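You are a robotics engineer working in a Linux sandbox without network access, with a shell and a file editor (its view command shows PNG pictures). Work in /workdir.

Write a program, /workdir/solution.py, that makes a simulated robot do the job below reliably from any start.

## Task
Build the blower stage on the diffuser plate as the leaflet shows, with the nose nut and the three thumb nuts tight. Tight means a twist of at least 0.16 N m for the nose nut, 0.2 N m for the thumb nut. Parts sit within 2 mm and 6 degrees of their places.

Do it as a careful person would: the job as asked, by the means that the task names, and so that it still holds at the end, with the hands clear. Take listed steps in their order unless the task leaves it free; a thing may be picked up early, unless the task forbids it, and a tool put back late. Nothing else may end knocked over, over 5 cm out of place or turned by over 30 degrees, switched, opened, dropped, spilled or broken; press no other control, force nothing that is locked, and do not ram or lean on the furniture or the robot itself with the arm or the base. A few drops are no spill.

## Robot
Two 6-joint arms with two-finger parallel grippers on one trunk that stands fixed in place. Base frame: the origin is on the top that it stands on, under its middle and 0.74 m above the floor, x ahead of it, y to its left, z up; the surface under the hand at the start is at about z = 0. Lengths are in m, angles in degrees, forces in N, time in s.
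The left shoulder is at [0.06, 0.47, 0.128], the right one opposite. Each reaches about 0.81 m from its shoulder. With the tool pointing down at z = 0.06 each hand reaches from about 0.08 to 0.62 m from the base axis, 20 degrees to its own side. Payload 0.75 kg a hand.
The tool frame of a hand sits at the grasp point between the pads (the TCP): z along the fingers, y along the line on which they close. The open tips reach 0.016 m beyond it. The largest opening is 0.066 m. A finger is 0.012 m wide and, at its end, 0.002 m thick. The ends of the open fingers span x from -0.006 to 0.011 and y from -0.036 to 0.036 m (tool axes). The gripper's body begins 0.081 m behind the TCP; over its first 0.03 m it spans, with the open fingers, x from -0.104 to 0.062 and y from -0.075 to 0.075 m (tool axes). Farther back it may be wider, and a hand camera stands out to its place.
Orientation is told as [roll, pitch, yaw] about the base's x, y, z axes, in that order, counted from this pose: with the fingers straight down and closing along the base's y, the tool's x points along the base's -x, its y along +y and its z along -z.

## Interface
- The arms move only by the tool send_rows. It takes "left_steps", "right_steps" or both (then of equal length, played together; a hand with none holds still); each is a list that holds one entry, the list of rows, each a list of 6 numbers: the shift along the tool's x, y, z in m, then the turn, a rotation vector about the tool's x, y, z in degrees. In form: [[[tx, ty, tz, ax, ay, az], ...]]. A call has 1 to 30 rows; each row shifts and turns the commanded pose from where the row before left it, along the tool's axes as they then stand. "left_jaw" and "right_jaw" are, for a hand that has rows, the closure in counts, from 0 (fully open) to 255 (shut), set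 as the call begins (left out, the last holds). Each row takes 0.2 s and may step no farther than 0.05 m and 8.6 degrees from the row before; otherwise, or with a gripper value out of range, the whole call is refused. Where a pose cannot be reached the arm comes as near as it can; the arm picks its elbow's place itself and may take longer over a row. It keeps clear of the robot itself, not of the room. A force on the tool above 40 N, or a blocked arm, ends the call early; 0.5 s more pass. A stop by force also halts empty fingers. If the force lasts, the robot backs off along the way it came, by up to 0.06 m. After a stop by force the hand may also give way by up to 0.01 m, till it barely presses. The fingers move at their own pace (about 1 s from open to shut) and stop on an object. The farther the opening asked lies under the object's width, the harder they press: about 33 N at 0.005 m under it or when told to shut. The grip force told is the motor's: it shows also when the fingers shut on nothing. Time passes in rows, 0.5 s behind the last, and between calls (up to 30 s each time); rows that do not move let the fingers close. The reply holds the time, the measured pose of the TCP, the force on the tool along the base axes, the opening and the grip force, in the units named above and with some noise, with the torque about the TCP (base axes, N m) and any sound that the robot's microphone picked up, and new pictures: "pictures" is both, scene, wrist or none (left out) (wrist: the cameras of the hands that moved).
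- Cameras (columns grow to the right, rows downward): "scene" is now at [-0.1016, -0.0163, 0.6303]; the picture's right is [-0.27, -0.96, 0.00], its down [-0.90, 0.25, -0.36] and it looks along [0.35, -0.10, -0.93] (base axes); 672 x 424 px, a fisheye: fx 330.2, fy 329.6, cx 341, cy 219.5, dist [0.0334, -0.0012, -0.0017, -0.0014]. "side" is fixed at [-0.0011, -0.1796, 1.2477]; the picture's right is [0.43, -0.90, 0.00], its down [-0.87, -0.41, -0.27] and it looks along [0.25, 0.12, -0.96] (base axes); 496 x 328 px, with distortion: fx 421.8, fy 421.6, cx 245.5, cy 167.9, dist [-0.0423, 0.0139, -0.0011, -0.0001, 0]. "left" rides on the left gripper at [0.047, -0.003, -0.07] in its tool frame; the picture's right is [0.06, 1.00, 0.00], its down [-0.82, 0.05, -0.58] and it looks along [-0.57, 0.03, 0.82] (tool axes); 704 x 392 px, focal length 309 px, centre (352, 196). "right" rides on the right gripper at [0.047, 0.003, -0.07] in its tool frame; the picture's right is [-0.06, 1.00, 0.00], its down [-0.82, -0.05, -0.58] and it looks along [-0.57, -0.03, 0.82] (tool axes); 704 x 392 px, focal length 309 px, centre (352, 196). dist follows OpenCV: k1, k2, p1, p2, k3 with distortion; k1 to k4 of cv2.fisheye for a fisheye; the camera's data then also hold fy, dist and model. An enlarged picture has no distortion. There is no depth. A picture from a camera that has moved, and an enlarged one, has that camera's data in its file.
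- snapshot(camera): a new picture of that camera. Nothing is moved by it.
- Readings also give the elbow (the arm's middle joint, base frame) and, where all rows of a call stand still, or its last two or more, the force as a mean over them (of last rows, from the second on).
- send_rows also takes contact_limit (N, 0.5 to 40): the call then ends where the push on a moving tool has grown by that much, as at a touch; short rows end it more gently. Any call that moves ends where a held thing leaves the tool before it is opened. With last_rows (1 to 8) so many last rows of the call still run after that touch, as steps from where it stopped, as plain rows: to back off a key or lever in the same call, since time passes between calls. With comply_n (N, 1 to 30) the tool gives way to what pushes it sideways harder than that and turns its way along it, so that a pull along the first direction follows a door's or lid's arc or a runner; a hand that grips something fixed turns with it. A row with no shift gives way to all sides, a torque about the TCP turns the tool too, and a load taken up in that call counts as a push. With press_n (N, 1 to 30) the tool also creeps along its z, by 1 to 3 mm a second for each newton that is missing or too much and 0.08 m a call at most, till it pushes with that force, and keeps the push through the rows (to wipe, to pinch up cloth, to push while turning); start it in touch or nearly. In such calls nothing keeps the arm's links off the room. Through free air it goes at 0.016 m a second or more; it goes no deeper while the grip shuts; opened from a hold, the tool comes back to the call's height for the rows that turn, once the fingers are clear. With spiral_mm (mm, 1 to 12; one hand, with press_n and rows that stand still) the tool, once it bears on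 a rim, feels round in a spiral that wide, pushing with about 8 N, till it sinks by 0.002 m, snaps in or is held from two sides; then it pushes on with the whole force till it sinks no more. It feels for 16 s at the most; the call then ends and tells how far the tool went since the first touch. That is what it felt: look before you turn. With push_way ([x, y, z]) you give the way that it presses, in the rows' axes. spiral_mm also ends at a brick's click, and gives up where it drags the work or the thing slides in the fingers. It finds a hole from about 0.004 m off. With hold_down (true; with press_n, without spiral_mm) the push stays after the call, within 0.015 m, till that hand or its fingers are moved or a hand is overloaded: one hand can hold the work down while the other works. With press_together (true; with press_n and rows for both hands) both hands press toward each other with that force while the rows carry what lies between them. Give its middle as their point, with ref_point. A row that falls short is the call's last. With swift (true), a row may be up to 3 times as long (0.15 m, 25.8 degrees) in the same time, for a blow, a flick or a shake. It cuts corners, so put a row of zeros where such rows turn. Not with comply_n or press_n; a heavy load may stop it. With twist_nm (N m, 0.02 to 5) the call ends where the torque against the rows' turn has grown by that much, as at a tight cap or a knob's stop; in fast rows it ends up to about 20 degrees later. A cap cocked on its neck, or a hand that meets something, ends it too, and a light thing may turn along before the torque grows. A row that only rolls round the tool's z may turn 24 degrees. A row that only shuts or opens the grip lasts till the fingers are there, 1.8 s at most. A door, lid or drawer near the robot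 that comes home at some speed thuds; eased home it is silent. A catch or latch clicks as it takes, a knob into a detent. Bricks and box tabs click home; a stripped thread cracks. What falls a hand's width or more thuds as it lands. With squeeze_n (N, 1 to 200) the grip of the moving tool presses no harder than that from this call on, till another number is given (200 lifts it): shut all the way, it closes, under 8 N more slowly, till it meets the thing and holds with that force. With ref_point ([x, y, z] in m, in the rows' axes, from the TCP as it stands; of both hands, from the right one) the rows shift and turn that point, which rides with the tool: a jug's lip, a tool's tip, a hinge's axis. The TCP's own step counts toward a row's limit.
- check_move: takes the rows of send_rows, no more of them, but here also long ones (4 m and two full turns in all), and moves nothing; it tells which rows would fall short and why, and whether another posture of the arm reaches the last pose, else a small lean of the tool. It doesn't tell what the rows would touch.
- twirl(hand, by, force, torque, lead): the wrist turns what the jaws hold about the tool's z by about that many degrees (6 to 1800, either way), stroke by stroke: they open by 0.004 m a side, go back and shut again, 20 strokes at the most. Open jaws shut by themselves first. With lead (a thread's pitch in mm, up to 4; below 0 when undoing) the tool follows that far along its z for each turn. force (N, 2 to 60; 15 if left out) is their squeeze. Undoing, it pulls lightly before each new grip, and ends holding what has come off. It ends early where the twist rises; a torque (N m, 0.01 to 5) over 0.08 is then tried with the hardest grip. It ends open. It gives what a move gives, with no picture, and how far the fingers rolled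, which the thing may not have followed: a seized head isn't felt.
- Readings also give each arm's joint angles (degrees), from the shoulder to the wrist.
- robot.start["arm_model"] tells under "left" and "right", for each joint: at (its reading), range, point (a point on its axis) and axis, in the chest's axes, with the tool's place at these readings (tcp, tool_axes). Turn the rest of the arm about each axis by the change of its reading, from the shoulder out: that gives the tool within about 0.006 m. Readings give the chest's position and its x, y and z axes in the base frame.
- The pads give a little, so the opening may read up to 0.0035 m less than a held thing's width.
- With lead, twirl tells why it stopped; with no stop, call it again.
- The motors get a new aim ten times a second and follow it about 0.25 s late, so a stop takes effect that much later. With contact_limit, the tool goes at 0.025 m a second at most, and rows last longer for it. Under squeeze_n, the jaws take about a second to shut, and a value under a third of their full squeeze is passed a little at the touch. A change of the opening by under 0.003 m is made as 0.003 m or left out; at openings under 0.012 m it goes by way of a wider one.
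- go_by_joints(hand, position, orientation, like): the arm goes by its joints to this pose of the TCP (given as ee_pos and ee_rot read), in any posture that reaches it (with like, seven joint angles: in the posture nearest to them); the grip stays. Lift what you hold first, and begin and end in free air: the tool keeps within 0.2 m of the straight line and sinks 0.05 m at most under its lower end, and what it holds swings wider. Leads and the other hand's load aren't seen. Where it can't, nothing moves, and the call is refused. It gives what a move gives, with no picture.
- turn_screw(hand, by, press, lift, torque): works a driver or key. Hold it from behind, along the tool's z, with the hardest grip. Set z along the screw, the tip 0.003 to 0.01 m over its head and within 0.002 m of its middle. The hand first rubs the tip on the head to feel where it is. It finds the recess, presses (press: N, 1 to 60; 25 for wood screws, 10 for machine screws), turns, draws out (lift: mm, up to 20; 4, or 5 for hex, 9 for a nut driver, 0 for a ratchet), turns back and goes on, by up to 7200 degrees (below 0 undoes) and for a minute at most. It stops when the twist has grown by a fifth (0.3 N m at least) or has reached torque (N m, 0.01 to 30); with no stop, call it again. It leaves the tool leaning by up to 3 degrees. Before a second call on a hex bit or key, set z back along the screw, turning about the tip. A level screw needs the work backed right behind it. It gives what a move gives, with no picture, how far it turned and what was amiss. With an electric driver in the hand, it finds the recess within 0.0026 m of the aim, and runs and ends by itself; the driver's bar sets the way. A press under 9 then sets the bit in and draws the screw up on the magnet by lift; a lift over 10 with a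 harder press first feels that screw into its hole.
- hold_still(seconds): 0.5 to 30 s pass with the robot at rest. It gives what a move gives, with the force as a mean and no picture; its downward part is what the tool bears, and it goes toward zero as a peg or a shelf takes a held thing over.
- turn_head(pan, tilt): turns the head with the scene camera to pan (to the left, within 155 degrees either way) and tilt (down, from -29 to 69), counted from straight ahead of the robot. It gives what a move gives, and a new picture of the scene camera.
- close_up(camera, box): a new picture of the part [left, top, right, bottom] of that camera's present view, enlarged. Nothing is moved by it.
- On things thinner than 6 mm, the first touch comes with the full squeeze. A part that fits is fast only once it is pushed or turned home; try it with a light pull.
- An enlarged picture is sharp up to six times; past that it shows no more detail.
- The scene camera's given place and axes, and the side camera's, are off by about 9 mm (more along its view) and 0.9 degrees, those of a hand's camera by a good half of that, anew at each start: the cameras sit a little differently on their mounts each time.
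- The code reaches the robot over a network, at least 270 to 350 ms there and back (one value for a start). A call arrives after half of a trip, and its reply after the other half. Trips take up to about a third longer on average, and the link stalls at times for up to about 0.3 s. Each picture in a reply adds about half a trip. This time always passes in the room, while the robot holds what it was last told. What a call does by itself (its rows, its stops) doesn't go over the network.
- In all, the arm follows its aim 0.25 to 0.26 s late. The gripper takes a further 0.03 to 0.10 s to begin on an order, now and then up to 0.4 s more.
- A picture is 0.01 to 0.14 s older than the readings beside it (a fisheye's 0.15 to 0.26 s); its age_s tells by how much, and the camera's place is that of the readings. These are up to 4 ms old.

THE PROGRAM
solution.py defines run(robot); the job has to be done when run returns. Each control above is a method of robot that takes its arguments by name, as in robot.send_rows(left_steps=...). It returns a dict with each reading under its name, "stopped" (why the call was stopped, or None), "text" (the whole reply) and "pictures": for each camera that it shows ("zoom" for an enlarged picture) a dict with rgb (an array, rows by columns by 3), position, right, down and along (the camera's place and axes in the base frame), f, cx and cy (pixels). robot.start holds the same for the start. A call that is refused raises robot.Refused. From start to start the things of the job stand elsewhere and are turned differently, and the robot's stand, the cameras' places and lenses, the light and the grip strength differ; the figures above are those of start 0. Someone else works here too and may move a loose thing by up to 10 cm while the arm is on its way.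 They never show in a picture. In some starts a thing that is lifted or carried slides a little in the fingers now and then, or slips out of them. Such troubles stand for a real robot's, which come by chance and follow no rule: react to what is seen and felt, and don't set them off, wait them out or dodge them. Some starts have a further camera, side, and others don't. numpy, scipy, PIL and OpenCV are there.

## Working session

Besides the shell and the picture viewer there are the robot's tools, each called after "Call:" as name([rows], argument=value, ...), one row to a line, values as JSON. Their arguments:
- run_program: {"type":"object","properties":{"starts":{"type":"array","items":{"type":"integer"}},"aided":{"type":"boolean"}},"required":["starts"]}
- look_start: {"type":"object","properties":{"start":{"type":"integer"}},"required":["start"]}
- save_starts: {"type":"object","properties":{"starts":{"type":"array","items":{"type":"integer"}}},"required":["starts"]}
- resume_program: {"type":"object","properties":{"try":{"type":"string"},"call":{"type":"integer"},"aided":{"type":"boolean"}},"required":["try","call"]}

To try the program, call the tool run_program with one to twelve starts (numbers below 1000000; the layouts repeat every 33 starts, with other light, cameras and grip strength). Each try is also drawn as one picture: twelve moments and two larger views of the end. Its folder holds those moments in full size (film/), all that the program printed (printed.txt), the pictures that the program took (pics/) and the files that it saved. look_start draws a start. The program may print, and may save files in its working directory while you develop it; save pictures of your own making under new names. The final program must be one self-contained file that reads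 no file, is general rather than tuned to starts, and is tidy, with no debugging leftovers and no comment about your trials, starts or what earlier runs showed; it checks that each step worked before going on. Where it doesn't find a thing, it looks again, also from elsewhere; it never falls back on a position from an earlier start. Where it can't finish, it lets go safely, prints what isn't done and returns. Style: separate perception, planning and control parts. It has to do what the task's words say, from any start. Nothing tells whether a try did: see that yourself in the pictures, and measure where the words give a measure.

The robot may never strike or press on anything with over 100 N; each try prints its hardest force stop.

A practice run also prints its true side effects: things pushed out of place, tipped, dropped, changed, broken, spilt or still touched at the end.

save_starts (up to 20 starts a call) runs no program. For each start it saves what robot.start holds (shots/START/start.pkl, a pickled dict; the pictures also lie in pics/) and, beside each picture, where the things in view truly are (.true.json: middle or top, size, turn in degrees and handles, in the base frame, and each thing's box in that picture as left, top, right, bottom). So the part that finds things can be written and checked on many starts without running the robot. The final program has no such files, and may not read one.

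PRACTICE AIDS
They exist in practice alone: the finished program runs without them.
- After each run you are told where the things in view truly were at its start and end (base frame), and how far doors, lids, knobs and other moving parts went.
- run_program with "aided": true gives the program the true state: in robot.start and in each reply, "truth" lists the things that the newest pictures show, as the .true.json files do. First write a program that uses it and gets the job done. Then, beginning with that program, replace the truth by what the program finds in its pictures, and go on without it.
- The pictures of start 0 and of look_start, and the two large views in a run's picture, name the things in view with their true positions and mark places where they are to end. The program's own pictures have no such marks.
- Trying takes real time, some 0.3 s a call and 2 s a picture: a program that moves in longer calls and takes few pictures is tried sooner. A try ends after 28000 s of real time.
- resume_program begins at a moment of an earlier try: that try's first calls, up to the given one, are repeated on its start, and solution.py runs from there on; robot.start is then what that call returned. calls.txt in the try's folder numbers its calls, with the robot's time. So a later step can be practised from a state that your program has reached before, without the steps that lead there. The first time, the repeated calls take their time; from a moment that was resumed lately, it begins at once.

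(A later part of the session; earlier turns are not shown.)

```bash
cd /workdir; cat src/e_map.py src/f_stray.py
```

```text
# ======================================================================================
# Perception: the map of the bench.
# ======================================================================================

class Part:
    """A part at rest."""

    def __init__(self, kind, frame):
        self.kind, self.frame = kind, frame

    @property
    def upright(self):
        return is_upright(self.frame)

    @property
    def middle(self):
        return transform(self.frame, UP * self.kind.shape.height / 2)

    def bodies(self):
        shape = self.kind.shape
        return [transform(self.frame, tier) for tier in (shape.tiers if self.upright else [shape.hull])]


def footprints_overlap(first, second):
    outlines = [cv2.convexHull(np.float32(np.vstack(part.bodies())[:, :2] / MM)) for part in (first, second)]
    return cv2.intersectConvexConvex(*outlines)[0] > 0.2 * min(map(cv2.contourArea, outlines))


def greenness(logs):
    return logs[..., 1] - 0.6 * logs[..., 0] - 0.4 * logs[..., 2]


def mat_coloured(logs):
    return (greenness(logs) > 0.09) & (logs.argmax(-1) == 1) & (abs(logs[..., 0] - logs[..., 2]) < 0.3)


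def find_mat(view):
    """The outline of the mat that covers the bench, or None."""
    xs, ys = np.arange(-0.6, 0.7, 4 * MM), np.arange(-0.9, 0.9, 4 * MM)
    pixels = view.project(np.stack(np.broadcast_arrays(xs[None], ys[:, None], 0.0), -1))
    green = mat_coloured(np.log(view.sample(cv2.GaussianBlur(view.rgb, (0, 0), 1), pixels) + 6))
    green = cv2.morphologyEx(green.astype(np.uint8), cv2.MORPH_OPEN, np.ones((7, 7)))
    patches = [patch for patch in cv2.findContours(green, cv2.RETR_EXTERNAL, cv2.CHAIN_APPROX_SIMPLE)[0]
               if cv2.contourArea(patch) > 1500]
    if not patches:
        return None
    corners = cv2.boxPoints(cv2.minAreaRect(np.vstack(patches)))
    return np.c_[corners * 4 * MM + [xs[0], ys[0]], np.zeros(4)]


def find_leaflet(view, tolerance):
    """The pose of the middle of the leaflet's foot, with x pointing behind it. None if its width is not right."""
    xs, ys = np.arange(0.11, 0.42, 2 * MM), np.arange(-0.6, 0.6, 2 * MM)
    pixels = view.project(np.stack(np.broadcast_arrays(xs[None], ys[:, None], 0.0), -1))
    darkest = view.sample(view.rgb.min(2), pixels)
    white = (darkest > (np.median(darkest[:, :25]) + np.percentile(darkest, 95)) / 2).astype(np.uint8)
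    white &= 1 - view.sample(view.covered([circle(PLATE_RADIUS, PLATE_TOP, 24)], 2), pixels)
    count, labels, stats, _ = cv2.connectedComponentsWithStats(white)
    if count < 2:
        return None
    sheet = labels == 1 + np.argmax(stats[1:, cv2.CC_STAT_AREA])
    front = np.c_[xs[sheet.argmax(1)], ys][sheet.any(1)]
    best = np.zeros(len(front), bool)
    for yaw in np.arange(-30, 30, 0.5) * DEG:
        depths = front @ heading(yaw)[:2]
        near = abs(depths[:, None] - depths[::5]) < 3 * MM
        if near.sum(0).max() > best.sum():
            best, turn = near[:, near.sum(0).argmax()], yaw
    ends = front[best][[0, -1]]
    if abs(np.linalg.norm(ends[1] - ends[0]) - LEAFLET_WIDTH) > tolerance:
        return None
    return pose(rot_z(turn), [*ends.mean(0), 0])


def outside(view, pieces, frame, pixels):
    """How many pixels each of these lies outside of a shape's silhouette."""
    distances = []
    for piece in pieces:
        projected = view.project(transform(frame, piece))
        corners = projected[cv2.convexHull(projected.astype(np.float32), returnPoints=False)[:, 0]]
        normals = unit(np.roll(corners, -1, 0) - corners)[:, ::-1] * [1, -1]
        distances.append((pixels @ normals.T - (corners * normals).sum(1)).max(1))
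    return np.min(distances, 0)


def fit_silhouette(view, kind, attitude, outline, centre):
    """Lays a resting part over the outline of a patch. Gives its pose, and the misfit in pixels."""
    shape = kind.shape
    middle = transform(attitude, shape.pieces[0].mean(0))
    spot = view.ground(centre, middle[2]) * [1, 1, 0]

    def frame_of(values):
        return pose(rot_z(values[2]), spot + [values[0], values[1], 0]) @ pose(None, -middle * [1, 1, 0]) @ attitude

    def misfit(values):
        return outside(view, shape.pieces, frame_of(values), outline) - values[3]

    def cost(values):
        return math.sqrt(np.mean(np.minimum(misfit(values) ** 2, (2 * scale) ** 2)) + 0.3 * values[3] ** 2)

    scale = 1 + 0.02 * shape.radius / MM * view.pixels_per_mm(spot)
    period = 120 if kind is SHROUD else 360 if kind is VANE or is_lying(attitude) else 1
    starts = sorted((np.array([0, 0, yaw * DEG, 0.0]) for yaw in range(0, period, 15)),
                    key=lambda values: np.abs(misfit(values)).mean())
    chosen, fits = [], []
    for values in starts:
        if all(abs(wrap(values[2] - other[2], period * DEG)) > period * DEG / 9 for other in chosen):
            chosen.append(values)
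    for values in chosen[:6]:
        spread = np.array([0.05, 0.05, 20 if period > 1 else 1e-4, 0.3])
        for width in (3 * scale, scale):
            values = solve_edges(misfit, values, spread, width)[0]
        fits.append(values)
    best = min(fits, key=cost)
    return frame_of(best), cost(best) / scale


class Patch:
    """Pixels of one colour family that stand out from the mat."""

    def __init__(self, view, family, pixels, contour, logs, blind):
        self.mask = cv2.fillPoly(np.zeros_like(pixels), [contour if family == "blue" else cv2.convexHull(contour)], 1)
        outline = cv2.findContours(self.mask, cv2.RETR_EXTERNAL, cv2.CHAIN_APPROX_NONE)[0][0][:, 0]
        free = cv2.dilate(blind, np.ones((5, 5)))[outline[:, 1], outline[:, 0]] == 0
        self.outline, self.whole = outline[free][::1 + free.sum() // 120].astype(float), free.mean()
        self.box, self.centre = np.r_[outline.min(0), outline.max(0)], outline.mean(0)
        self.spot = view.ground(self.centre, 0.01)
        self.detail, self.steepness = view.pixels_per_mm(self.spot), unit(view.eye - self.spot)[2]
        self.area = self.mask.sum() * (MM / self.detail) ** 2
        self.colour = family
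        if family == "warm":
            red, green, blue = np.median(logs[(self.mask & pixels if (self.mask & pixels).any() else self.mask) > 0], 0)
            self.colour = "brass" if red - green < 0.5 else "orange" if green - blue > 0.2 else "red"

    def candidates(self):
        """The kinds of part that the patch might be."""
        if self.whole < 0.6 or self.steepness < 0.55:
            return []
        return [kind for kind in KINDS if kind.colour == self.colour
                and (0.2 if kind is VANE else 0.9) < self.area / kind.shape.radius ** 2 < 11]


def find_patches(view, hidden):
    """The warm, blue and grey patches on the mat, and a mask of the bare mat."""
    logs = np.log(cv2.GaussianBlur(view.rgb, (0, 0), 0.7) + 6)
    mat = mat_coloured(logs) & (hidden == 0)
    if mat.sum() < 2000:
        return [], np.zeros_like(mat)
    typical = np.median(logs[mat], 0)
    logs -= typical
    light = logs.mean(2)
    mat &= light > -0.8
    span = (int(50 * view.pixels_per_mm(view.ground(view.centre, 0))) | 1,) * 2
    around = cv2.blur(light * mat, span) / (cv2.blur(mat.astype(np.float32), span) + 0.02)
    warmth, glare = logs[..., 0] - logs[..., 2], (view.rgb[..., 0] > 225) & (hidden == 0)
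    warm, blue = warmth > np.where(glare, 0.24, 0.42), warmth < -0.36
    labels = cv2.connectedComponents((warm | glare).astype(np.uint8))[1]
    tinted = np.bincount(labels[warm], minlength=labels.max() + 1) > 0.3 * np.bincount(labels.ravel())
    warm, coloured = tinted[labels], warm
    grey = ((-greenness(logs) > 0.62 * greenness(typical)) | (light < around - 0.6)) & ~warm & ~blue
    blind, patches = np.pad(hidden[1:-1, 1:-1], 1, constant_values=1), []
    for family, mask in (("blue", blue), ("warm", warm), ("grey", grey)):
        pixels = cv2.morphologyEx((mask & (blind == 0)).astype(np.uint8), cv2.MORPH_OPEN, np.ones((3, 3)))
        pixels = cv2.morphologyEx(pixels, cv2.MORPH_CLOSE, np.ones((3, 3)))
        for contour in cv2.findContours(pixels, cv2.RETR_EXTERNAL, cv2.CHAIN_APPROX_NONE)[0]:
            detail = view.pixels_per_mm(view.ground(contour[0, 0], 0.01))
            if cv2.contourArea(cv2.convexHull(contour)) > max(25, 80 * detail ** 2):
                patches.append(Patch(view, family, pixels & (coloured | ~warm), contour, logs, blind))
        for patch in patches:
            blind = blind | cv2.dilate(patch.mask, np.ones((3, 3)))
    return patches, (blind == 0) & ~(warm | blue | grey | glare)


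def identify(view, patch, hidden, tumbled):
    """The part that a patch is, or None. Parts are expected upright, unless their kind is among the tumbled."""
    best, least = None, 0.33
    for kind in patch.candidates():
        for attitude in kind.attitudes:
            frame, misfit = fit_silhouette(view, kind, attitude, patch.outline, patch.centre)
            if misfit < 1.9:
                turn = 5 * DEG if patch.colour in ("brass", "red", "blue") or is_lying(attitude) else 0
                fit = refit_resting(view, kind.shape, frame, hidden, 9 * MM, turn)
                score = fit.share - 0.1 * misfit - 0.2 * (not is_upright(attitude) and kind not in tumbled)
                if score > least:
                    best, least = Part(kind, fit.frame), score
    return best


class Bench:
    """What is known to stand where."""

    SHARP = 1.9

    def __init__(self, base, mat, leaflet):
        self.base, self.mat, self.leaflet = base, mat, leaflet
        self.loose, self.seated, self.tumbled = [], [], {NOSE_NUT}

    def free_seats(self, kind):
        taken = [part.frame[:3, 3] for part in self.seated if part.kind is kind]
        return [seat for seat in kind.seats if all(np.linalg.norm(seat[:3, 3] - place) > 0.01 for place in taken)]

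    def loose_ones(self, kind):
        return [part for part in self.loose if part.kind is kind]

    def lacks(self, kind):
        return len(self.loose_ones(kind)) < len(self.free_seats(kind))

    def robot_bodies(self):
        return [transform(self.base, drum(radius, height) + [x, y, 0]) for x, y, radius, height in ROBOT_POSTS]

    def room_from_robot(self, tool, opening):
        """How far a hand keeps from the robot's feet and mast."""
        x, y, radius, height = ROBOT_POSTS.T
        tool = inverse(self.base) @ tool
        if (np.hypot(tool[0, 3] - x, tool[1, 3] - y) - radius).min() > 0.2:
            return 0.1
        points = transform(tool, np.vstack([HAND_CLOUD, finger_cloud(opening)])[::3])[..., None]
        return np.maximum(np.hypot(points[:, 0] - x, points[:, 1] - y) - radius, points[:, 2] - height).min()

    def fixed_bodies(self):
        return (PLATE_BODIES + [transform(self.leaflet, slab) for slab in LEAFLET_SLABS]
                + [body for part in self.seated for body in part.bodies()])

    def on_mat(self, points, margin):
        outline = self.mat[:, :2].astype(np.float32)
        return np.array([cv2.pointPolygonTest(outline, (x, y), True) > margin for x, y in points[:, :2]])

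    def hidden(self, view, hand):
        """A mask of the pixels in which the mat can't be seen."""
        return (view.covered(hand, 2, 0.8 * MM) | view.covered(self.fixed_bodies(), 1, 2 * MM)
                | view.covered(self.robot_bodies(), 1, 4 * MM) | (1 - view.covered([self.mat])))

    def enter(self, part):
        """Puts a part on the map, in place of those that it would overlap."""
        self.loose = [other for other in self.loose if not footprints_overlap(part, other)] + [part]

    def mask_of_parts(self, view):
        return view.covered([body for part in self.loose for body in part.bodies()], 1, 4 * MM) > 0

    def explains(self, view, patch):
        return (patch.mask & self.mask_of_parts(view)).sum() > 0.75 * patch.mask.sum()

    def update(self, view, hand):
        """Takes in a picture. Gives the patches that need a closer look, and a mask of the bare mat."""
        hidden = self.hidden(view, hand)
        patches, bare = find_patches(view, hidden)
        for part in list(self.loose):
            outline = view.covered([transform(part.frame, piece) for piece in part.kind.shape.pieces]) > 0
            shown = (outline & (hidden == 0)).sum()
            expected = 0.4 * (part.kind.shape.radius / MM * view.pixels_per_mm(part.middle)) ** 2
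            if shown > max(60, expected, 0.6 * outline.sum()) and (outline & bare).sum() > 0.93 * shown:
                self.loose.remove(part)
        doubts = []
        for patch in patches:
            if not patch.candidates() or self.explains(view, patch):
                continue
            if patch.detail < self.SHARP and max(patch.box[2:] - patch.box[:2]) < 150:
                doubts.append(patch)
            elif part := identify(view, patch, hidden, self.tumbled):
                self.enter(part)
        return doubts, bare


# ======================================================================================
# Perception: a part that has fallen, and may rest in any way and on anything.
# ======================================================================================

def family_of(kind):
    return kind.colour if kind.colour in ("grey", "blue") else "warm"


def coloured_like(view, kind):
    """A mask of the pixels whose colour a part of some kind might have. The plate's bright top is not among them."""
    rgb = cv2.GaussianBlur(view.rgb, (0, 0), 0.7)
    logs = np.log(rgb + 6)
    mat, warmth = mat_coloured(logs), logs[..., 0] - logs[..., 2]
    warmth -= np.median(warmth[mat]) if mat.any() else 0
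    bright = (rgb.min(2) > 150) & (view.contrast(1)[..., [0, 2]].sum(2) < 30)
    warm = warmth > np.where(rgb[..., 0] > 225, 0.2, 0.3)
    masks = {"warm": warm, "blue": warmth < -0.36, "grey": (abs(warmth) < 0.36) & ~mat & ~bright}
    return cv2.morphologyEx(masks[family_of(kind)].astype(np.uint8), cv2.MORPH_CLOSE, np.ones((3, 3))) > 0


def expected_like(view, bench, kind):
    """A mask of the pixels in which known things have the colour of a kind of part."""
    bodies = [body for part in bench.seated + bench.loose if family_of(part.kind) == family_of(kind)
              for body in part.bodies()] + [transform(bench.leaflet, slab) for slab in LEAFLET_SLABS]
    mask = 1 - view.covered([bench.mat])
    if family_of(kind) == "grey":
        top = circle(PLATE_RADIUS - 3 * MM, PLATE_TOP, 48)
        mask |= view.covered(PLATE_BODIES + bench.robot_bodies(), 1, 4 * MM) & (1 - view.covered([top]))
        bodies += [*PINS, circle(BORE_RADIUS, PLATE_TOP, 24), *(transform(one, POCKET_CORNERS) for one in POCKETS)]
    return (mask | view.covered(bodies, 1, 1.5 * MM)) > 0


def carve(bench, relief, kind, place, looks):
    """The cloud of points that a stray part near a place may fill, or None. A look is a view and the hand in it."""
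    cells = place * [1, 1, 0] + np.moveaxis(np.mgrid[-110:110:1.5, -110:110:1.5, 1:125:1.5], 0, -1) * MM
    votes, unlike = np.zeros(cells.shape[:3], int), []
    for view, hand in looks:
        like, free = coloured_like(view, kind), view.covered(hand, 3, 1.5 * MM) == 0
        votes += view.falls_in(like & free & ~expected_like(view, bench, kind), cells)
        unlike.append(free & ~like & (view.rgb[..., 0] < 250))
    solid = (votes >= 2) & (cells[..., 2] > relief.height(cells, Relief.TIGHT))
    for (view, _), mask in zip(looks, unlike):
        points = cells[solid]
        empty = view.falls_in(mask, points)
        empty[empty] = relief.in_sight(points[empty], view.eye, Relief.TIGHT)
        solid[solid] = ~empty
    labels = label(solid)[0]
    weights = np.bincount(labels[solid], votes[solid], 2)
    return cells[labels == weights.argmax()] if weights.max() > 600 else None


def outline_of(view, bench, kind, hand, cloud):
    """The pixels at which a stray part, which fills about this cloud, stands out from other colours."""
    blind = view.covered(hand, 3, 1.5 * MM) | expected_like(view, bench, kind)
    patch = coloured_like(view, kind) & view.covered([cloud], 3, 12 * MM) & (1 - blind)
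    contours = cv2.findContours(patch, cv2.RETR_EXTERNAL, cv2.CHAIN_APPROX_NONE)[0]
    pixels = max(contours, key=len, default=np.zeros((0, 1, 2), int))[::3, 0]
    return pixels[cv2.dilate(blind, np.ones((5, 5)))[pixels[:, 1], pixels[:, 0]] == 0].astype(float)


def fit_stray(bench, kind, cloud, looks):
    """Lays a part's shape over its outlines in many views, starting from a cloud. Gives its pose."""
    outlines = [(view, outline_of(view, bench, kind, hand, cloud)) for view, hand in looks]
    centred = pose(None, -UP * kind.shape.height / 2)

    def misfit(frame, margin=0.5):
        return np.concatenate([outside(view, kind.shape.pieces, frame @ centred, pixels)
                               for view, pixels in outlines]) - margin

    def refined(start):
        values, spread = np.zeros(7), np.r_[[10 * MM] * 3, [1.0] * 3, 0.7]
        for scale in (3, 1.5, 0.7):
            values = solve_edges(lambda step: misfit(nudged(start, step[:6]), step[6]), values, spread, scale)[0]
        frame = nudged(start, values[:6])
        return np.mean(np.clip(misfit(frame, values[6]), -2, 4) ** 2), frame @ centred

    starts = [pose(turn, cloud.mean(0)) for turn in Rotation.random(400, 1).as_matrix()]
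    starts.sort(key=lambda frame: abs(misfit(frame)).mean())
    return min(map(refined, starts[:16]), key=lambda fit: fit[0])[1]


def filling(shape, frame):
    """A cloud of points, in levels, that fills a shape at a pose."""
    corners = transform(frame, shape.hull)
    spans = [slice(low + 0.2 * MM, high, 1 * MM) for low, high in zip(corners.min(0), corners.max(0))]
    cells = np.mgrid[spans].reshape(3, -1).T
    faces = [ConvexHull(transform(frame, piece)).equations for piece in shape.pieces]
    return cells[np.any([(cells @ face[:, :3].T + face[:, 3]).max(1) < 0.3 * MM for face in faces], 0)]


def lump_of(kind, cloud):
    """A part for a cloud of points, to be held just under its widest level. A vane is to be set down aslant."""
    levels, counts = np.unique(cloud[:, 2], return_counts=True)
    widest = levels[counts.argmax()]
    middle, size, turn = cv2.minAreaRect(np.float32(cloud[cloud[:, 2] == widest, :2] / MM))
    frame = pose(rot_z(turn * DEG), [*np.multiply(middle, MM), levels[0] - MM])
    shape, tips = Lump(transform(inverse(frame), cloud)), max((widest - levels[0]) / MM - 5, 1.5)
    slants = [rot(heading(way * DEG) * 42 * DEG) for way in range(0, 360, 30)] if kind is VANE else ()
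    rough = Kind(kind.name, shape, kind.colour, min(size), tips, [], [], slants)
    rough.attitudes = rough.attitudes[kind is VANE:]
    return Part(rough, frame)
```

```bash
cd /workdir; cat src/g_plan.py
```

```text
# ======================================================================================
# Planning: free room, paths, and where to look from.
# ======================================================================================

class Relief:
    """The height of whatever stands on the bench, widened by each of three margins."""

    CORNER, SIZE = np.array([-0.65, -0.95]), np.array([1300, 1900])
    TIGHT, ROOMY, WIDE = range(3)
    MARGINS = (1.2, 5, 14)

    def __init__(self, bench, without=None):
        things = bench.fixed_bodies() + [body for part in bench.loose if part is not without for body in part.bodies()]
        bodies = [(body, 1.0) for body in things] + [(body, 0.0) for body in bench.robot_bodies()]
        self.heights = np.zeros((3, *self.SIZE[::-1]), np.int16)
        for body, share in sorted(bodies, key=lambda entry: entry[0][:, 2].max()):
            outline = cv2.convexHull(np.round((body[:, :2] - self.CORNER) / MM).astype(np.int32))
            top = math.ceil(body[:, 2].max() / MM - 0.2)
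            for layer, margin in zip(self.heights, self.MARGINS):
                cv2.fillConvexPoly(layer, outline, top)
                cv2.polylines(layer, [outline], True, top, max(1, round(2 * margin * share)))

    def height(self, points, margin):
        cells = np.clip(np.round((points[..., :2] - self.CORNER) / MM).astype(int), 0, self.SIZE - 1)
        return self.heights[margin, cells[..., 1], cells[..., 0]] * MM

    def gap(self, points, margin):
        """How far the lowest of these points stays above what is under it."""
        return (points[..., 2] - self.height(points, margin)).min()

    def in_sight(self, points, eye, margin):
        """Which of these points can be seen from an eye."""
        steps = points[:, None] + (eye - points)[:, None] * np.geomspace(0.01, 0.6, 24)[:, None]
        return (steps[..., 2] > self.height(steps, margin)).all(1)

    def admits(self, tool, opening, margin):
        """Whether the hand can stand at a pose next to things."""
        return (self.gap(transform(tool, finger_cloud(opening)), margin) > 0.9 * MM
                and self.gap(transform(tool, HAND_CLOUD), margin + 1) > (4 + 6 * margin) * MM)


def bearing(model, point):
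    """The direction from an arm's shoulder to a point."""
    return math.atan2(point[1] - model.base[1, 3], point[0] - model.base[0, 3])


def comfortable(joints):
    """Whether a posture keeps away from the joints' ends and from the wrist's dead point."""
    return (joints is not None and 21 * DEG < joints[2] < 166 * DEG and abs(joints[3]) < 110 * DEG
            and 25 * DEG < joints[4] < 119 * DEG and abs(joints[5]) < 166 * DEG)


def backed(model, joints, rise):
    """The posture in which the shoulder alone has raised the tool by some height."""
    joints, goal = joints.copy(), model.tool(joints)[2, 3] + rise
    for _ in range(3):
        joints[1] -= (goal - model.tool(joints)[2, 3]) / max(np.linalg.norm(forward(joints)[:2, 3]), 0.15)
    return joints


def moved(model, joints, shift):
    """The posture in which the tool is shifted upward. It leans outward as far as keeps the arm from stretching."""
    tool = shifted(model.tool(joints), shift)
    outward = heading(bearing(model, tool[:3, 3]) - 90 * DEG)
    for lean in np.arange(0, 40) * DEG:
        found = model.joints(pose(rot(outward * lean) @ tool[:3, :3], tool[:3, 3]))
        if comfortable(found) and found[2] > min(joints[2] - DEG, 36 * DEG):
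            return found
    return backed(model, joints, shift[2])


def above(model, joints, rise):
    return moved(model, joints, UP * rise) if rise > 0 else joints


def withdrawn(model, joints, distance):
    """The posture from which the tool comes along its fingers to another."""
    return moved(model, joints, -model.tool(joints)[:3, 2] * distance)


def between(first, second, pace=0.015):
    """The postures on the way from one to another."""
    travel = np.linalg.norm(forward(first)[:3, 3] - forward(second)[:3, 3]) + 0.12 * abs(second - first).max()
    return [blend(first, second, share) for share in np.linspace(0, 1, 2 + int(travel / pace))]


def find_path(relief, model, start, goal, opening, load=None):
    """Waypoints that lead up from one posture, across, and down to another. The load is a cloud in the tool frame."""
    cloud = np.vstack([HAND_CLOUD, finger_cloud(opening)[::3]] + ([] if load is None else [load]))

    def free(first, second):
        for joints in between(first, second):
            _, elbow, wrist = model.links(joints)
            if (relief.gap(transform(model.tool(joints), cloud), Relief.WIDE) < 16 * MM
                    or relief.gap(np.linspace(elbow, wrist, 12)[4:], Relief.WIDE) < 45 * MM):
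                return False
        return True

    def lifted(joints, height):
        return above(model, joints, height - transform(model.tool(joints), cloud)[:, 2].min())

    def drawn_in(joints, height):
        shoulder, elbow = shoulder_and_elbow(0.3, height + 0.1)
        return np.array([joints[0], shoulder, elbow, 0, math.pi - shoulder - elbow, joints[5]])

    def swung_ahead(joints, _):
        return joints * [0.5, 1, 1, 1, 1, 1]

    for detour in (None, drawn_in, swung_ahead):
        for height in (0.06, 0.08, 0.11, 0.14, 0.18, 0.24):
            ends = lifted(start, height), lifted(goal, height)
            stops = [ends[0], *(detour(end, height) for end in ends if detour), ends[1]]
            if all(free(a, b) for a, b in zip(stops, stops[1:])):
                stops = [start, *stops, goal]
                return [b for a, b in zip(stops, stops[1:]) if abs(b - a).max() > 1e-6]
    return None


def looking_at(model, point, distance, turn, lean, row=-0.3):
    """The posture in which the hand's camera has a point above the fingertips in its picture, or None."""
    tool = tool_down(np.zeros(3), bearing(model, point) + turn, lean)
    camera = tool @ model.mount
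    eye = point - camera[:3, :3] @ unit(np.array([0, row, 1])) * distance
    joints = model.joints(shifted(tool, eye - camera[:3, 3]))
    return joints if comfortable(joints) and joints[2] > 25 * DEG else None


def in_free_air(relief, model, joints, room):
    tool = model.tool(joints)
    cloud = transform(tool, np.vstack([HAND_CLOUD, finger_cloud(FULL_OPENING)[::3]]))
    return relief.gap(cloud, Relief.WIDE) > room and np.linalg.norm(tool[:2, 3] - model.base[:2, 3]) > 0.19


def postures_round(relief, model, point, count):
    """Postures that show a point to the hand's camera and differ as much as they can."""
    choices = [looking_at(model, point, distance, turn * DEG, lean * DEG, row)
               for lean in (0, -20, 20, -35) for turn in (0, 45, -45, 90, -90, 135, -135)
               for distance in (0.24, 0.28) for row in (-0.3, -0.1)]
    choices = [joints for joints in choices if joints is not None and in_free_air(relief, model, joints, 0.045)]
    chosen, weights = choices[:1], np.array([2, 1, 1, 1.5, 1.5, 0.7])
    while 0 < len(chosen) < count:
        chosen.append(max(choices, key=lambda a: min(np.linalg.norm((a - b) * weights) for b in chosen)))
    return chosen


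class Survey:
    """Picks postures from which the hand cameras see the places that are not accounted for yet."""

    def __init__(self, bench, models, hint, phase):
        grid = np.mgrid[-0.06:0.7:0.02, -0.78:0.79:0.02].reshape(2, -1).T
        in_reach = np.hypot(grid[:, 0] - 0.06, abs(grid[:, 1]) - 0.47) < 0.72
        places = transform(bench.base, np.c_[grid, np.zeros(len(grid))][in_reach])
        self.relief = Relief(bench)
        self.places = places[(self.relief.height(places, Relief.ROOMY) == 0) & bench.on_mat(places, 0.01)]
        self.wanted = np.exp(-np.linalg.norm(self.places, axis=1) / 0.4)
        if hint is not None:
            self.wanted += 30 * np.exp(-(np.linalg.norm((self.places - hint)[:, :2], axis=1) / 0.1) ** 2)
        self.choices = [(side, joints, self.shown(model.camera(joints), model.tool(joints)))
                        for side, model in models.items() for joints in self.postures(model, phase)]

    def postures(self, model, phase):
        postures = [model.joints(tool_down(model.base[:3, 3] * [1, 1, 0] + heading(way) * reach + UP * height,
                                           way + turn * DEG, lean * DEG))
                    for way in (np.arange(-110, 111, 20) + wrap(phase, 20)) * DEG
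                    for turn in np.arange(-140, 141, 70) + wrap(4 * phase, 50) for lean in (15, -10)
                    for reach, height in ((0.21, 0.24), (0.3, 0.24), (0.39, 0.24), (0.47, 0.24), (0.54, 0.17))]
        return [joints for joints in postures if comfortable(joints) and in_free_air(self.relief, model, joints, 0.04)]

    def shown(self, camera, tool):
        """Which places a camera shows well enough, with room around them for a part."""
        view = View(HAND_CAMERA, camera)
        pixels, rays = view.project(self.places), view.eye - self.places
        good = view.shows(pixels, 24) & (np.linalg.norm(rays, axis=1) < 0.5) & (unit(rays)[:, 2] > 0.66)
        good &= view.sample(view.covered(fingers(tool, FULL_OPENING), 20), pixels[None])[0] == 0
        good[good] = self.relief.in_sight(self.places[good], view.eye, Relief.WIDE)
        return good

    def note(self, view, tool, clear):
        """Takes in a view, and the mask of its pixels that are accounted for."""
        pixels, shown = view.project(self.places), self.shown(view.camera, tool)
        settled = view.sample(cv2.erode(clear.astype(np.uint8), np.ones((15, 15))), pixels[None])[0] > 0
        self.wanted[shown] *= 0.6
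        self.wanted[settled & view.shows(pixels) & (np.linalg.norm(view.eye - self.places, axis=1) < 0.55)] *= 0.02

    def next_look(self, busy):
        """The arm and the posture that promise most. The arm that is out already is preferred."""
        gains = [self.wanted[shown].sum() * (2 if side == busy else 1) for side, _, shown in self.choices]
        return self.choices.pop(int(np.argmax(gains)))[:2]


# ======================================================================================
# Planning: how to hold a part, and by which stages to bring it to its seat.
# ======================================================================================

LEANS = np.radians([0, -3, -7, -12, -19, -26, -35, 12, 22, 33, -45])
TAKING_UP, STANDING_UP = slice(8, 10), 10
AWKWARD = 25
STROKE = 155 * DEG
DIP = 1.5 * MM  # The fingers go so much deeper at a lump, which may be thin, and may touch what it lies on.


def holds(kind, frame):
    """The hand's headings at which a resting part may be held, its width at each, and its order of symmetry."""
    if kind.rough:
        return [(spin, 2 * abs(kind.shape.hull @ heading(spin + 90 * DEG)).max())
                for spin in np.radians(range(0, 360, 18))], 1
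    if is_lying(frame):
        return [(spin * DEG, kind.width) for spin in (0, 180)], 1
    if kind is VANE:
        return [(spin * DEG, kind.width if spin % 180 else 10 * MM) for spin in (0, 90, 180, 270)], 1
    if kind is SHROUD:
        return [(spin * DEG, kind.width) for spin in range(30, 360, 60)], 3
    return [(spin * DEG, kind.width) for spin in range(0, 360, 30)], 12


def pinch_of(kind):
    """Where the fingertips hold a kind of part. A nut is held on the axis about which the hand rolls."""
    return np.array([2.0 if kind.thread else 3.8, 0, 13]) * MM


def grasp(kind, frame, spin, lean):
    """The tool pose in which the fingertips hold a resting part."""
    if is_upright(frame):
        yaw, height = yaw_of(frame), kind.tips + (2.5 + 3 * abs(math.sin(lean))) * MM
    elif is_lying(frame):
        yaw, height = math.atan2(frame[1, 2], frame[0, 2]), max(8 * MM, kind.tips + 4 * MM * bool(kind.thread))
    else:
        yaw, height = yaw_of(frame), kind.shape.height - 6 * MM
    tool = tool_down(np.zeros(3), yaw + spin, lean)
    tool = shifted(tool, transform(frame, UP * height) - tool[:3, :3] @ pinch_of(kind))
    return raised(tool, max(0, 1.5 * MM - transform(tool, FINGER_BLADE[:4])[:, 2].min()))


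def stance_at(model, kind, place):
    """The tool pose that holds a nut at a place: with a whole stroke ahead of it, and leant as its reach needs."""
    top, choices = pose(None, [*place[:2], kind.entries[0] + 3 * MM]), []
    for lean in np.arange(0, -9, -0.5):
        joints = model.joints(grasp(kind, top, bearing(model, place), lean * DEG))
        if comfortable(joints) and joints[2] > 24 * DEG:
            choices.append(((lean / 3) ** 2 + (max(0, 42 - joints[2] / DEG) / 10) ** 2, np.r_[joints[:5], -STROKE]))
    if not choices:
        raise Trouble(f"the {kind.name}'s seat is out of reach")
    attitude = model.tool(min(choices, key=lambda choice: choice[0])[1])[:3, :3]
    return pose(attitude, place - attitude @ coaxial(kind)[:3, 3])


def coaxial(kind):
    """How a nut sits in a hand that is in line with it."""
    return inverse(grasp(kind, np.eye(4), 0, 0))


def fit_hand(relief, tool, width, nudges=()):
    """Fits the open hand round a part: with room, else tightly, else shifted by one of the nudges.

    Gives the tool's pose, the opening and the cost of this, or None.
    """
    ways = [(tool, 18 * MM, Relief.ROOMY, 0), (tool, 8 * MM, Relief.TIGHT, 2)]
    sideways = unit(tool[:3, 0] * [1, 1, 0])
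    ways += sorted(((shifted(tool, sideways * shift + UP * lift), play * MM, Relief.TIGHT,
                     AWKWARD + 8 - play + 0.6 * lift / MM) for play in (8, 5) for shift, lift in nudges),
                   key=lambda way: way[3])
    for tool, play, margin, cost in ways:
        opening = round(min(width + play, FULL_OPENING), 3)
        if relief.admits(tool, opening, margin):
            return tool, opening, cost
    return None


def nudges_for(kind, width):
    """How far the fingers may stand off a part's middle and above their usual height, to get it out of a corner."""
    spare = (kind.shape.height - kind.tips) / MM
    if kind.rough:
        shifts, lifts = (0, 3.5, -3.5, 7, -7), np.arange(0, max(spare - 4, 2), 1.5)
    else:
        shifts, lifts = (0, 3.5, -3.5) if width == kind.width else (0, 6, -6, 12, -12), (0, 4.5) if spare > 9 else (0,)
    return [(shift * MM, lift * MM) for lift in lifts for shift in shifts]


def bite(tool, lump):
    """How many points of a lump the worse placed of the two pads would bear on."""
    x, y, z = (transform(inverse(raised(tool, -DIP)) @ lump.frame, lump.kind.shape.cloud) - TIPS).T
    sides = y[(abs(x) < 5 * MM) & (z < -0.5 * MM)]
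    return min((side > side.max(initial=0) - 1.5 * MM).sum() for side in (sides, -sides))


class Move:
    """One arm takes a part by one of its holds and brings it to a goal: a seat, or a spot on the mat."""

    def __init__(self, cost, side, part, hold, lean, goal, put):
        self.cost, self.side, self.part, self.lean = cost, side, part, lean
        self.spin, self.width = hold
        self.goal, self.put = goal, put
        self.seats = goal is not None and goal[2, 3] > 0.02


class Planner:
    """Finds the next move for a kind of part. Efforts are tables over the arms, the leans and the holds."""

    STAGE = 4.0

    def __init__(self, bench, models, shunned):
        self.bench, self.models, self.shunned = bench, models, shunned
        self.relief = Relief(bench)

    def effort(self, side, relief, tool, width, rise=0.0, nudges=()):
        """How hard it is for an arm to stand at a pose, and some height above it."""
        model = self.models[side]
        joints = model.joints(tool)
        top = joints if not rise or joints is None else model.joints(raised(tool, rise))
        fit = comfortable(joints) and comfortable(top) and fit_hand(relief, tool, width, nudges)
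        room = self.bench.room_from_robot(*fit[:2]) if fit else 0
        if room < 3 * MM or not relief.admits(fit[0], round(width, 3), Relief.TIGHT):
            return np.inf
        cramped = max(fit[2], 2 * (not relief.admits(fit[0], round(width, 3), Relief.ROOMY)))
        elbow, roll, bend, spin = np.degrees([min(joints[2], top[2]), *joints[3:]])
        strains = [(46 - elbow) / 12, abs(roll) / 70, (45 - bend) / 15, (bend - 108) / 8, (abs(spin) - 110) / 50,
                   (35 * MM - room) / (12 * MM), abs(math.sin(joints[5])) * rise / 0.06]
        return (np.square(np.maximum(strains, 0)).sum() + cramped
                + sum(penalty for arm, other, penalty in self.shunned
                      if arm == side and np.abs(other - tool)[:3].dot([1, 1, 1, 10]).max() < 0.15))

    def efforts(self, kind, frame, relief, rise=0.0, cornered=False):
        return np.array([[[self.effort(side, relief, grasp(kind, frame, spin, lean), width, rise,
                                       nudges_for(kind, width) if cornered else ())
                           + (lean / (25 * DEG)) ** 2 for spin, width in holds(kind, frame)[0]]
                          for lean in LEANS] for side in self.models])

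    def take_efforts(self, part):
        relief = Relief(self.bench, part)
        table = self.efforts(part.kind, part.frame, relief)
        return table if table[:, :STANDING_UP].min() < AWKWARD else self.efforts(part.kind, part.frame, relief, 0, True)

    def seat_efforts(self, kind, seat):
        table = 1.5 * self.efforts(kind, seat, self.relief, kind.entries[0] - seat[2, 3] + 5 * MM)
        table[:, :, [width != kind.width for _, width in holds(kind, seat)[0]]] = np.inf
        if kind.thread:
            table[:, 0] = (table + (LEANS[:, None] / (3 * DEG)) ** 2).min((1, 2))[:, None]
            table[:, 1:] = np.inf
        return table

    def carry(self, part, take, goal, put):
        """The cheapest move that keeps the part's attitude. The goal may be turned by the part's symmetry."""
        choices, order = holds(part.kind, part.frame)
        total = take + np.stack([np.roll(put, -turn * len(choices) // order, -1) for turn in range(order)])
        total[:, :, STANDING_UP] = np.inf
        turn, side, lean, hold = np.unravel_index(total.argmin(), total.shape)
        goal = goal @ pose(rot_z(2 * math.pi * turn / order))
        return Move(total.min(), list(self.models)[side], part, choices[hold], LEANS[lean], goal,
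                    grasp(part.kind, goal, choices[hold][0], LEANS[lean]))

    def stand_up(self, part, take, goal, put):
        """The cheapest move that takes a lying part from beyond its top end, and stands it up."""
        choices, order = holds(part.kind, goal)
        total = take[:, TAKING_UP, :1] + put[:, None, STANDING_UP]
        if order == 1:
            total[:, 0] = total[:, :, [spin != 270 * DEG for spin, _ in choices]] = np.inf
        side, lean, hold = np.unravel_index(total.argmin(), total.shape)
        return Move(total.min() + 1 - lean, list(self.models)[side], part, (0, part.kind.width), LEANS[TAKING_UP][lean],
                    goal, grasp(part.kind, goal, choices[hold][0], LEANS[STANDING_UP]))

    def lay_down(self, part, take, goal, put):
        """The cheapest move that takes a part that is upside down, and lays it on its side."""
        total = take[:, TAKING_UP] + put[:, None, STANDING_UP, :1]
        side, lean, hold = np.unravel_index(total.argmin(), total.shape)
        return Move(total.min() + 1 - lean, list(self.models)[side], part, holds(part.kind, part.frame)[0][hold],
                    LEANS[TAKING_UP][lean], goal, grasp(part.kind, goal, 0, LEANS[STANDING_UP]))

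    def spots(self, kind):
        """Free places on the mat: some that both arms reach, and some that are handy for either."""
        places = transform(self.bench.base, np.mgrid[0.08:0.56:0.015, -0.5:0.5:0.015, :1].reshape(3, -1).T)
        radius = kind.shape.radius + 14 * MM
        around = block(*[(-radius / MM, radius / MM)] * 2, (0, 0), 14)
        around = around[np.linalg.norm(around, axis=1) < 1.1 * radius]
        places = places[(self.relief.height(places[:, None] + around, Relief.WIDE).max(1) == 0)
                        & self.bench.on_mat(places, radius + 0.05)]
        reaches = np.array([np.hypot(*(places - model.base[:3, 3]).T[:2]) for model in self.models.values()])
        chosen = []
        for ranks, count in ((reaches.max(0), 8), *((abs(reach - 0.4) + 0.3 * reaches.max(0), 3) for reach in reaches)):
            goal = len(chosen) + count
            for place in places[np.argsort(ranks)]:
                if len(chosen) < goal and all(np.linalg.norm(place - other) > 0.045 for other in chosen):
                    chosen.append(place)
        return chosen

    def plan(self, kind):
        """The cheapest next move, or None."""
        seats = [(seat, self.seat_efforts(kind, seat)) for seat in self.bench.free_seats(kind)]
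        takes = [(part, self.take_efforts(part)) for part in self.bench.loose_ones(kind)]
        moves = [self.carry(part, np.where(take < AWKWARD, take, np.inf), *seat)
                 for part, take in takes if part.upright for seat in seats]
        if not any(move.cost < self.STAGE + 1.5 for move in moves):
            for spot in self.spots(kind):
                moves += self.stages(kind, spot, takes, seats)
        return min((move for move in moves if move.cost < 500), key=lambda move: move.cost, default=None)

    def stages(self, kind, spot, takes, seats):
        """The moves to a spot on the mat, with the cost of what has to follow."""
        moves, far = [], 40 + 100 * np.linalg.norm(spot)
        for yaw in np.arange(0, 360 / holds(kind, np.eye(4))[1], 30) * DEG:
            frame = pose(rot_z(yaw), spot)
            table = self.efforts(kind, frame, self.relief)
            onward = min([far] + [self.carry(Part(kind, frame), table, *seat).cost for seat in seats])
            for part, take in takes:
                if part.upright or is_lying(part.frame):
                    moves.append((self.carry if part.upright else self.stand_up)(part, take, frame, table))
                    moves[-1].cost += onward + self.STAGE
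        for part, take in takes:
            for yaw in () if part.upright else np.arange(0, 360, 45) * DEG:
                frame = pose(rot_z(yaw), spot) @ kind.attitudes[1]
                table = self.efforts(kind, frame, self.relief)
                moves.append((self.carry if is_lying(part.frame) else self.lay_down)(part, take, frame, table))
                moves[-1].cost += table[:, TAKING_UP, 0].min() + 2 * self.STAGE + 12
        return moves

    def retrieval(self, lump):
        """The best way to take hold of a lump: a move without a goal, or None."""
        kind, relief, moves = lump.kind, Relief(self.bench, lump), []
        for side, lean, (spin, width) in itertools.product(self.models, LEANS, holds(kind, lump.frame)[0]):
            tool, nudges = grasp(kind, lump.frame, spin, lean), nudges_for(kind, width)
            if (cost := self.effort(side, relief, tool, width, 0, nudges)) < np.inf:
                cost += 400 / (1 + bite(fit_hand(relief, tool, width, nudges)[0], lump)) + (lean / (25 * DEG)) ** 2
                moves.append(Move(cost, side, lump, (spin, width), lean, None, None))
        return min((move for move in moves if move.cost < 150), key=lambda move: move.cost, default=None)

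    def unloading(self, side, kind, held):
        """Where an arm can set down what it holds: the part's pose there, and the tool's."""
        choices = []
        for spot in self.spots(kind):
            for attitude in kind.attitudes:
                for yaw in np.arange(0, 360, 30) * DEG:
                    frame = pose(rot_z(yaw), spot) @ attitude
                    tool = frame @ inverse(held)
                    if self.models[side].joints(tool) is not None:
                        effort = min(self.effort(side, self.relief, raised(tool, 10 * MM), kind.width), 100)
                        room = self.bench.room_from_robot(tool, FULL_OPENING)
                        choices.append((effort + 10 * tool[2, 2] - 50 * min(room, 0.08), frame, tool))
        if not choices:
            raise Trouble(f"no place was found to set the {kind.name} down")
        return min(choices, key=lambda choice: choice[0])[1:]
```

```bash
cd /workdir; cat src/h_ctrl.py
```

```text
# ======================================================================================
# Control: one arm, moved by its joints and corrected by its readings.
# ======================================================================================

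ROW_SHIFT, ROW_TURN = 0.045, 8.0 * DEG
SHOULDER, WRIST = [1], [3, 4, 5]
SHOULDER_STIFFNESS = 300.0
OUTWARD_CREEP = 0.6 * MM


def trail(joints, ways):
    """How far the soft joints stand from their command after moving these ways (-1, 0 or 1)."""
    wrist = arm_frames(joints)[1]
    reach, forearm = math.hypot(wrist[0], wrist[1]), math.sin(joints[1] + joints[2])
    sag = np.array([0, 2.7 * reach, 0.48 * forearm, 0, 0, 0])
    friction = np.array([0.15, 0.15 + 2.0 * reach, 0.7, 0.22, 0.22, 0.22])
    return np.radians(sag - ways * friction)


class Arm:
    """Moves one arm. Poses that go in and out are true poses in the plate's frame."""

    def __init__(self, robot, side):
        self.robot, self.side = robot, side
        start = robot.start
        self.signs = np.array([-1, 1, 1, -1, 1, -1]) if side == "left" else np.ones(6)
        self.shoulder = pose(None, np.add(start["chest position"], start["arm_model"][side]["point"][1]))
        self.model = ArmModel(side, self.shoulder)
        self.parking = backward(tool_down([0.19, 0.03 if side == "left" else -0.03, 0.12], 0))
        self.mounts = []
        self._note(start)
        self.aim = forward(self.joints)

    def _note(self, reply):
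        angles = Rotation.from_euler("xyz", reply[self.side + "_ee_rot"], degrees=True)
        told = pose(angles.as_matrix() @ FINGERS_DOWN, reply[self.side + "_ee_pos"])
        joints = backward(inverse(self.shoulder) @ told)
        if joints is None:
            joints = np.radians(np.delete(reply[self.side + "_joint angles"], 2)) * self.signs
        self.joints, self.opening, self.reply = joints, reply[self.side + "_opening"], reply
        if self.side in reply.get("pictures", {}):
            seat = inverse(told) @ told_camera(reply["pictures"][self.side])
            self.mounts.append(step_between(self.model.rough_mount, seat))

    @property
    def tool(self):
        return self.model.tool(self.joints)

    def anchor(self, joints):
        """Sets the command to a known posture. Tells whether the robot took it."""
        told = self.shoulder @ forward(joints)
        angles = Rotation.from_matrix(told[:3, :3] @ FINGERS_DOWN).as_euler("xyz", degrees=True)
        try:
            self._note(self.robot.go_by_joints(hand=self.side, position=told[:3, 3].tolist(),
                                               orientation=angles.tolist(),
                                               like=np.insert(np.degrees(joints * self.signs), 2, 0).tolist()))
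        except self.robot.Refused:
            return False
        self.aim = forward(self.joints if self.reply["stopped"] else joints)
        return not self.reply["stopped"]

    def affirm(self):
        """Sets the command anew to what it is meant to be, since it drifts in long moves."""
        self.anchor(backward(self.aim))

    def _send(self, rows, **options):
        """Sends rows. A call that ends early leaves the command unknown, so it is then set anew."""
        try:
            self._note(self.robot.send_rows(**{self.side + "_steps": [rows]}, **options))
            reason = self.reply["stopped"] or ("it fell short" if "out of reach" in self.reply["text"] else None)
        except self.robot.Refused as refusal:
            reason = str(refusal)
        if reason:
            self._note(self.robot.hold_still(seconds=0.5))
            self.aim = forward(self.joints)
            any(self.anchor(backed(self.model, self.resting(), rise)) for rise in (0, 0.004, 0.015))
            raise Trouble(f"the {self.side} arm was stopped: {reason}")

    def command(self, commands, rest=2, pictures=None, **options):
        """Sends joint commands, one a row, and rows that stand still after them."""
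        rows = []
        for joints in commands:
            goal = forward(joints)
            while True:
                step = step_between(self.aim, goal)
                pieces = math.ceil(max(np.linalg.norm(step[:3]) / ROW_SHIFT,
                                       np.linalg.norm(step[3:]) / ROW_TURN, 1))
                row = np.r_[(step[:3] / pieces).round(4), (step[3:] / pieces / DEG).round(2)]
                self.aim = nudged(self.aim, np.r_[row[:3], row[3:] * DEG])
                rows.append(row.tolist())
                if pieces == 1:
                    break
        rows += [[0.0] * 6] * rest
        while rows:
            chunk, rows = rows[:30], rows[30:]
            self._send(chunk, **options, **({"pictures": pictures} if pictures and not rows else {}))

    def follow(self, waypoints, pace=0.04, pause=True, **options):
        """Goes through joint waypoints, at so many metres a row, leading the joints by their trail."""
        commands, here = [], self.joints
        lead = here - backward(self.aim)
        for there in waypoints:
            commands += commands[-1:] if pause else []
            step = step_between(forward(here), forward(there))
            count = math.ceil(max(np.linalg.norm(step[:3]) / pace, abs(there - here).max() / (7 * DEG), 1))
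            before = here
            for row in range(1, count + 1):
                joints = blend(here, there, row / count)
                moving = abs(joints - before) > 0.03 * DEG / count
                lead = np.where(moving, trail(joints, np.sign(joints - before)), lead)
                commands.append(joints - lead)
                before = joints
            here = there
        self.command(commands, **options)

    def can_follow(self, waypoints):
        """Whether the robot would let the arm go through these joint waypoints."""
        stops = [self.joints, *waypoints]
        poses = [self.aim] + [forward(blend(a, b, (k + 1) / (28 // len(waypoints))))
                              for a, b in zip(stops, stops[1:]) for k in range(28 // len(waypoints))]
        rows = [(step_between(a, b) / [1, 1, 1, DEG, DEG, DEG]).tolist() for a, b in zip(poses, poses[1:])]
        return "fall short" not in self.robot.check_move(**{self.side + "_steps": [rows]})["text"]

    def reach(self, tool):
        joints = self.model.joints(tool)
        if joints is None:
            raise Trouble(f"a pose is out of the {self.side} arm's reach")
        return joints

    def lever(self):
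        """How far the tool stands out from the shoulder."""
        return np.linalg.norm(forward(self.joints)[:2, 3])

    def resting(self):
        """The command at which no joint is driven against its friction."""
        return self.joints - trail(self.joints, np.zeros(6))

    def relax(self):
        self.command([self.resting()], rest=0)

    def solve(self, held, goal, free):
        """Changes the free joints so as to bring a held frame to the goal's place and heading."""
        def miss(joints):
            frame = self.model.tool(joints) @ held
            turn = rotvec(frame[:3, :3] @ goal[:3, :3].T)[2]
            return np.r_[frame[:3, 3] - goal[:3, 3], turn * 20 * MM][[2] if free == SHOULDER else slice(4)]

        joints = self.joints.copy()
        for _ in range(3):
            errors = miss(joints)
            slopes = np.stack([(miss(joints + step) - errors) / 1e-5 for step in np.eye(6)[free] * 1e-5], 1)
            joints[free] -= np.linalg.lstsq(slopes, errors, rcond=None)[0]
        return joints

    def line_up(self, held, goal, tolerance):
        """Trims the wrist till the shoulder alone would bring a held frame to the goal."""
        limits = np.array([1, 1, 4]) * tolerance / HAND
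        command, lead = self.resting(), np.full(3, 0.12 * DEG)
        for _ in range(12):
            before = self.joints[3:]
            errors = self.solve(held, goal, SHOULDER + WRIST)[3:] - before
            off = abs(errors) > limits
            if not off.any():
                return
            if abs(errors).max() > 8 * DEG:
                raise Trouble(f"the {self.side} arm is not where it was sent")
            command[3:] = before + off * (errors + np.sign(errors) * lead)
            self.command([command], rest=0)
            lead = np.where(off & (abs(self.joints[3:] - before) < 0.1 * DEG), lead + 0.08 * DEG, 0.12 * DEG)

    def sink(self, held, height, slack, force):
        """Lowers a held frame by the shoulder alone, to within some slack of a height or till it bears a force.

        Gives the height reached.
        """
        command, overdrive = self.resting(), -np.inf
        limit = force * self.lever() / SHOULDER_STIFFNESS
        for attempt in range(12):
            frame = self.tool @ held
            if frame[2, 3] < height + slack or overdrive > limit:
                break
            edge = trail(self.joints, np.ones(6))[1]
            wanted = self.solve(held, raised(frame, height - frame[2, 3]), SHOULDER)[1] - edge
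            first = command.copy()
            first[1] = max(command[1], self.joints[1] - edge)
            command[1] = wanted if attempt == 0 else first[1] + np.clip(wanted - first[1], 0.17 * DEG, 0.35 * DEG)
            count = max(1, math.ceil((command[1] - first[1]) / (0.65 * DEG)))
            self.command([first + (command - first) * (row + 1) / count for row in range(count)], rest=0)
            overdrive = command[1] - (self.joints[1] - edge)
        return (self.tool @ held)[2, 3]

    def spiral(self, held, goal):
        """Circles a held frame round the goal by the wrist, ever closer, while the shoulder keeps up its push."""
        command = backward(self.aim)
        level = raised(goal, (self.tool @ held)[2, 3] - goal[2, 3])
        command[3:5] = self.solve(held, level, SHOULDER + WRIST)[3:5]
        radii = np.radians([0.5, *np.linspace(0.9, 0.3, 27), 0])
        self.command([command + np.r_[0, 0, 0, radius * heading(38 * DEG * row)] for row, radius in enumerate(radii)],
                     rest=0)

    def holds_fast(self):
        """Tells by a light pull whether what the fingers hold is fast."""
        self.relax()
        height, command = self.tool[2, 3], self.resting()
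        command[1] = self.joints[1] - trail(self.joints, -np.ones(6))[1] - 8 * self.lever() / SHOULDER_STIFFNESS
        self.command([command], rest=1)
        rise = self.tool[2, 3] - height
        self.relax()
        return rise < 2.2 * MM

    def slide(self, goal, pace=0.015, **options):
        """Moves the tool along a straight line."""
        start = self.tool
        step = step_between(start, goal)
        count = max(1, math.ceil(np.linalg.norm(step[:3]) / 0.03))
        self.follow([self.reach(nudged(start, step * (k + 1) / count)) for k in range(count)], pace, False, **options)

    def _closure(self, opening):
        return {self.side + "_jaw": round(255 * (1 - np.clip(opening / FULL_OPENING, 0, 1)))}

    def jaws(self, opening, **options):
        self.command([], rest=1, **self._closure(opening), **options)

    def open_wide(self):
        if self.opening < FULL_OPENING - 3 * MM:
            self.jaws(FULL_OPENING)

    def roll(self, opening, angle, pace=22 * DEG, **options):
        """Sets the fingers, and then turns the last joint alone to an angle."""
        turn = angle - backward(self.aim)[5]
        count = max(1, math.ceil(abs(turn) / pace))
        row = round(turn / count / DEG, 2)
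        self.aim = self.aim @ pose(rot_z(row * count * DEG))
        self._send([[0.0] * 6] + [[0.0] * 5 + [row]] * count, **self._closure(opening), **options)

    @property
    def twist(self):
        """The torque with which the hand is turning something clockwise."""
        return -np.dot(self.reply[self.side + "_ft_torque"], forward(self.joints)[:3, 2])

    def view(self, box):
        """An enlarged picture of a part of the hand camera's view."""
        return self._view(self.robot.close_up(camera=self.side, box=[int(b) for b in box])["pictures"]["zoom"])

    def last_view(self):
        """The picture that came with the last move."""
        return self._view(self.reply["pictures"][self.side])

    def _view(self, picture):
        seat = nudged(self.model.rough_mount, np.mean(self.mounts, 0))
        joints = backward(inverse(self.shoulder) @ told_camera(picture) @ inverse(seat))
        view = View(picture, self.model.camera(self.joints if joints is None else joints))
        view.joints = self.joints if joints is None else joints
        return view
```

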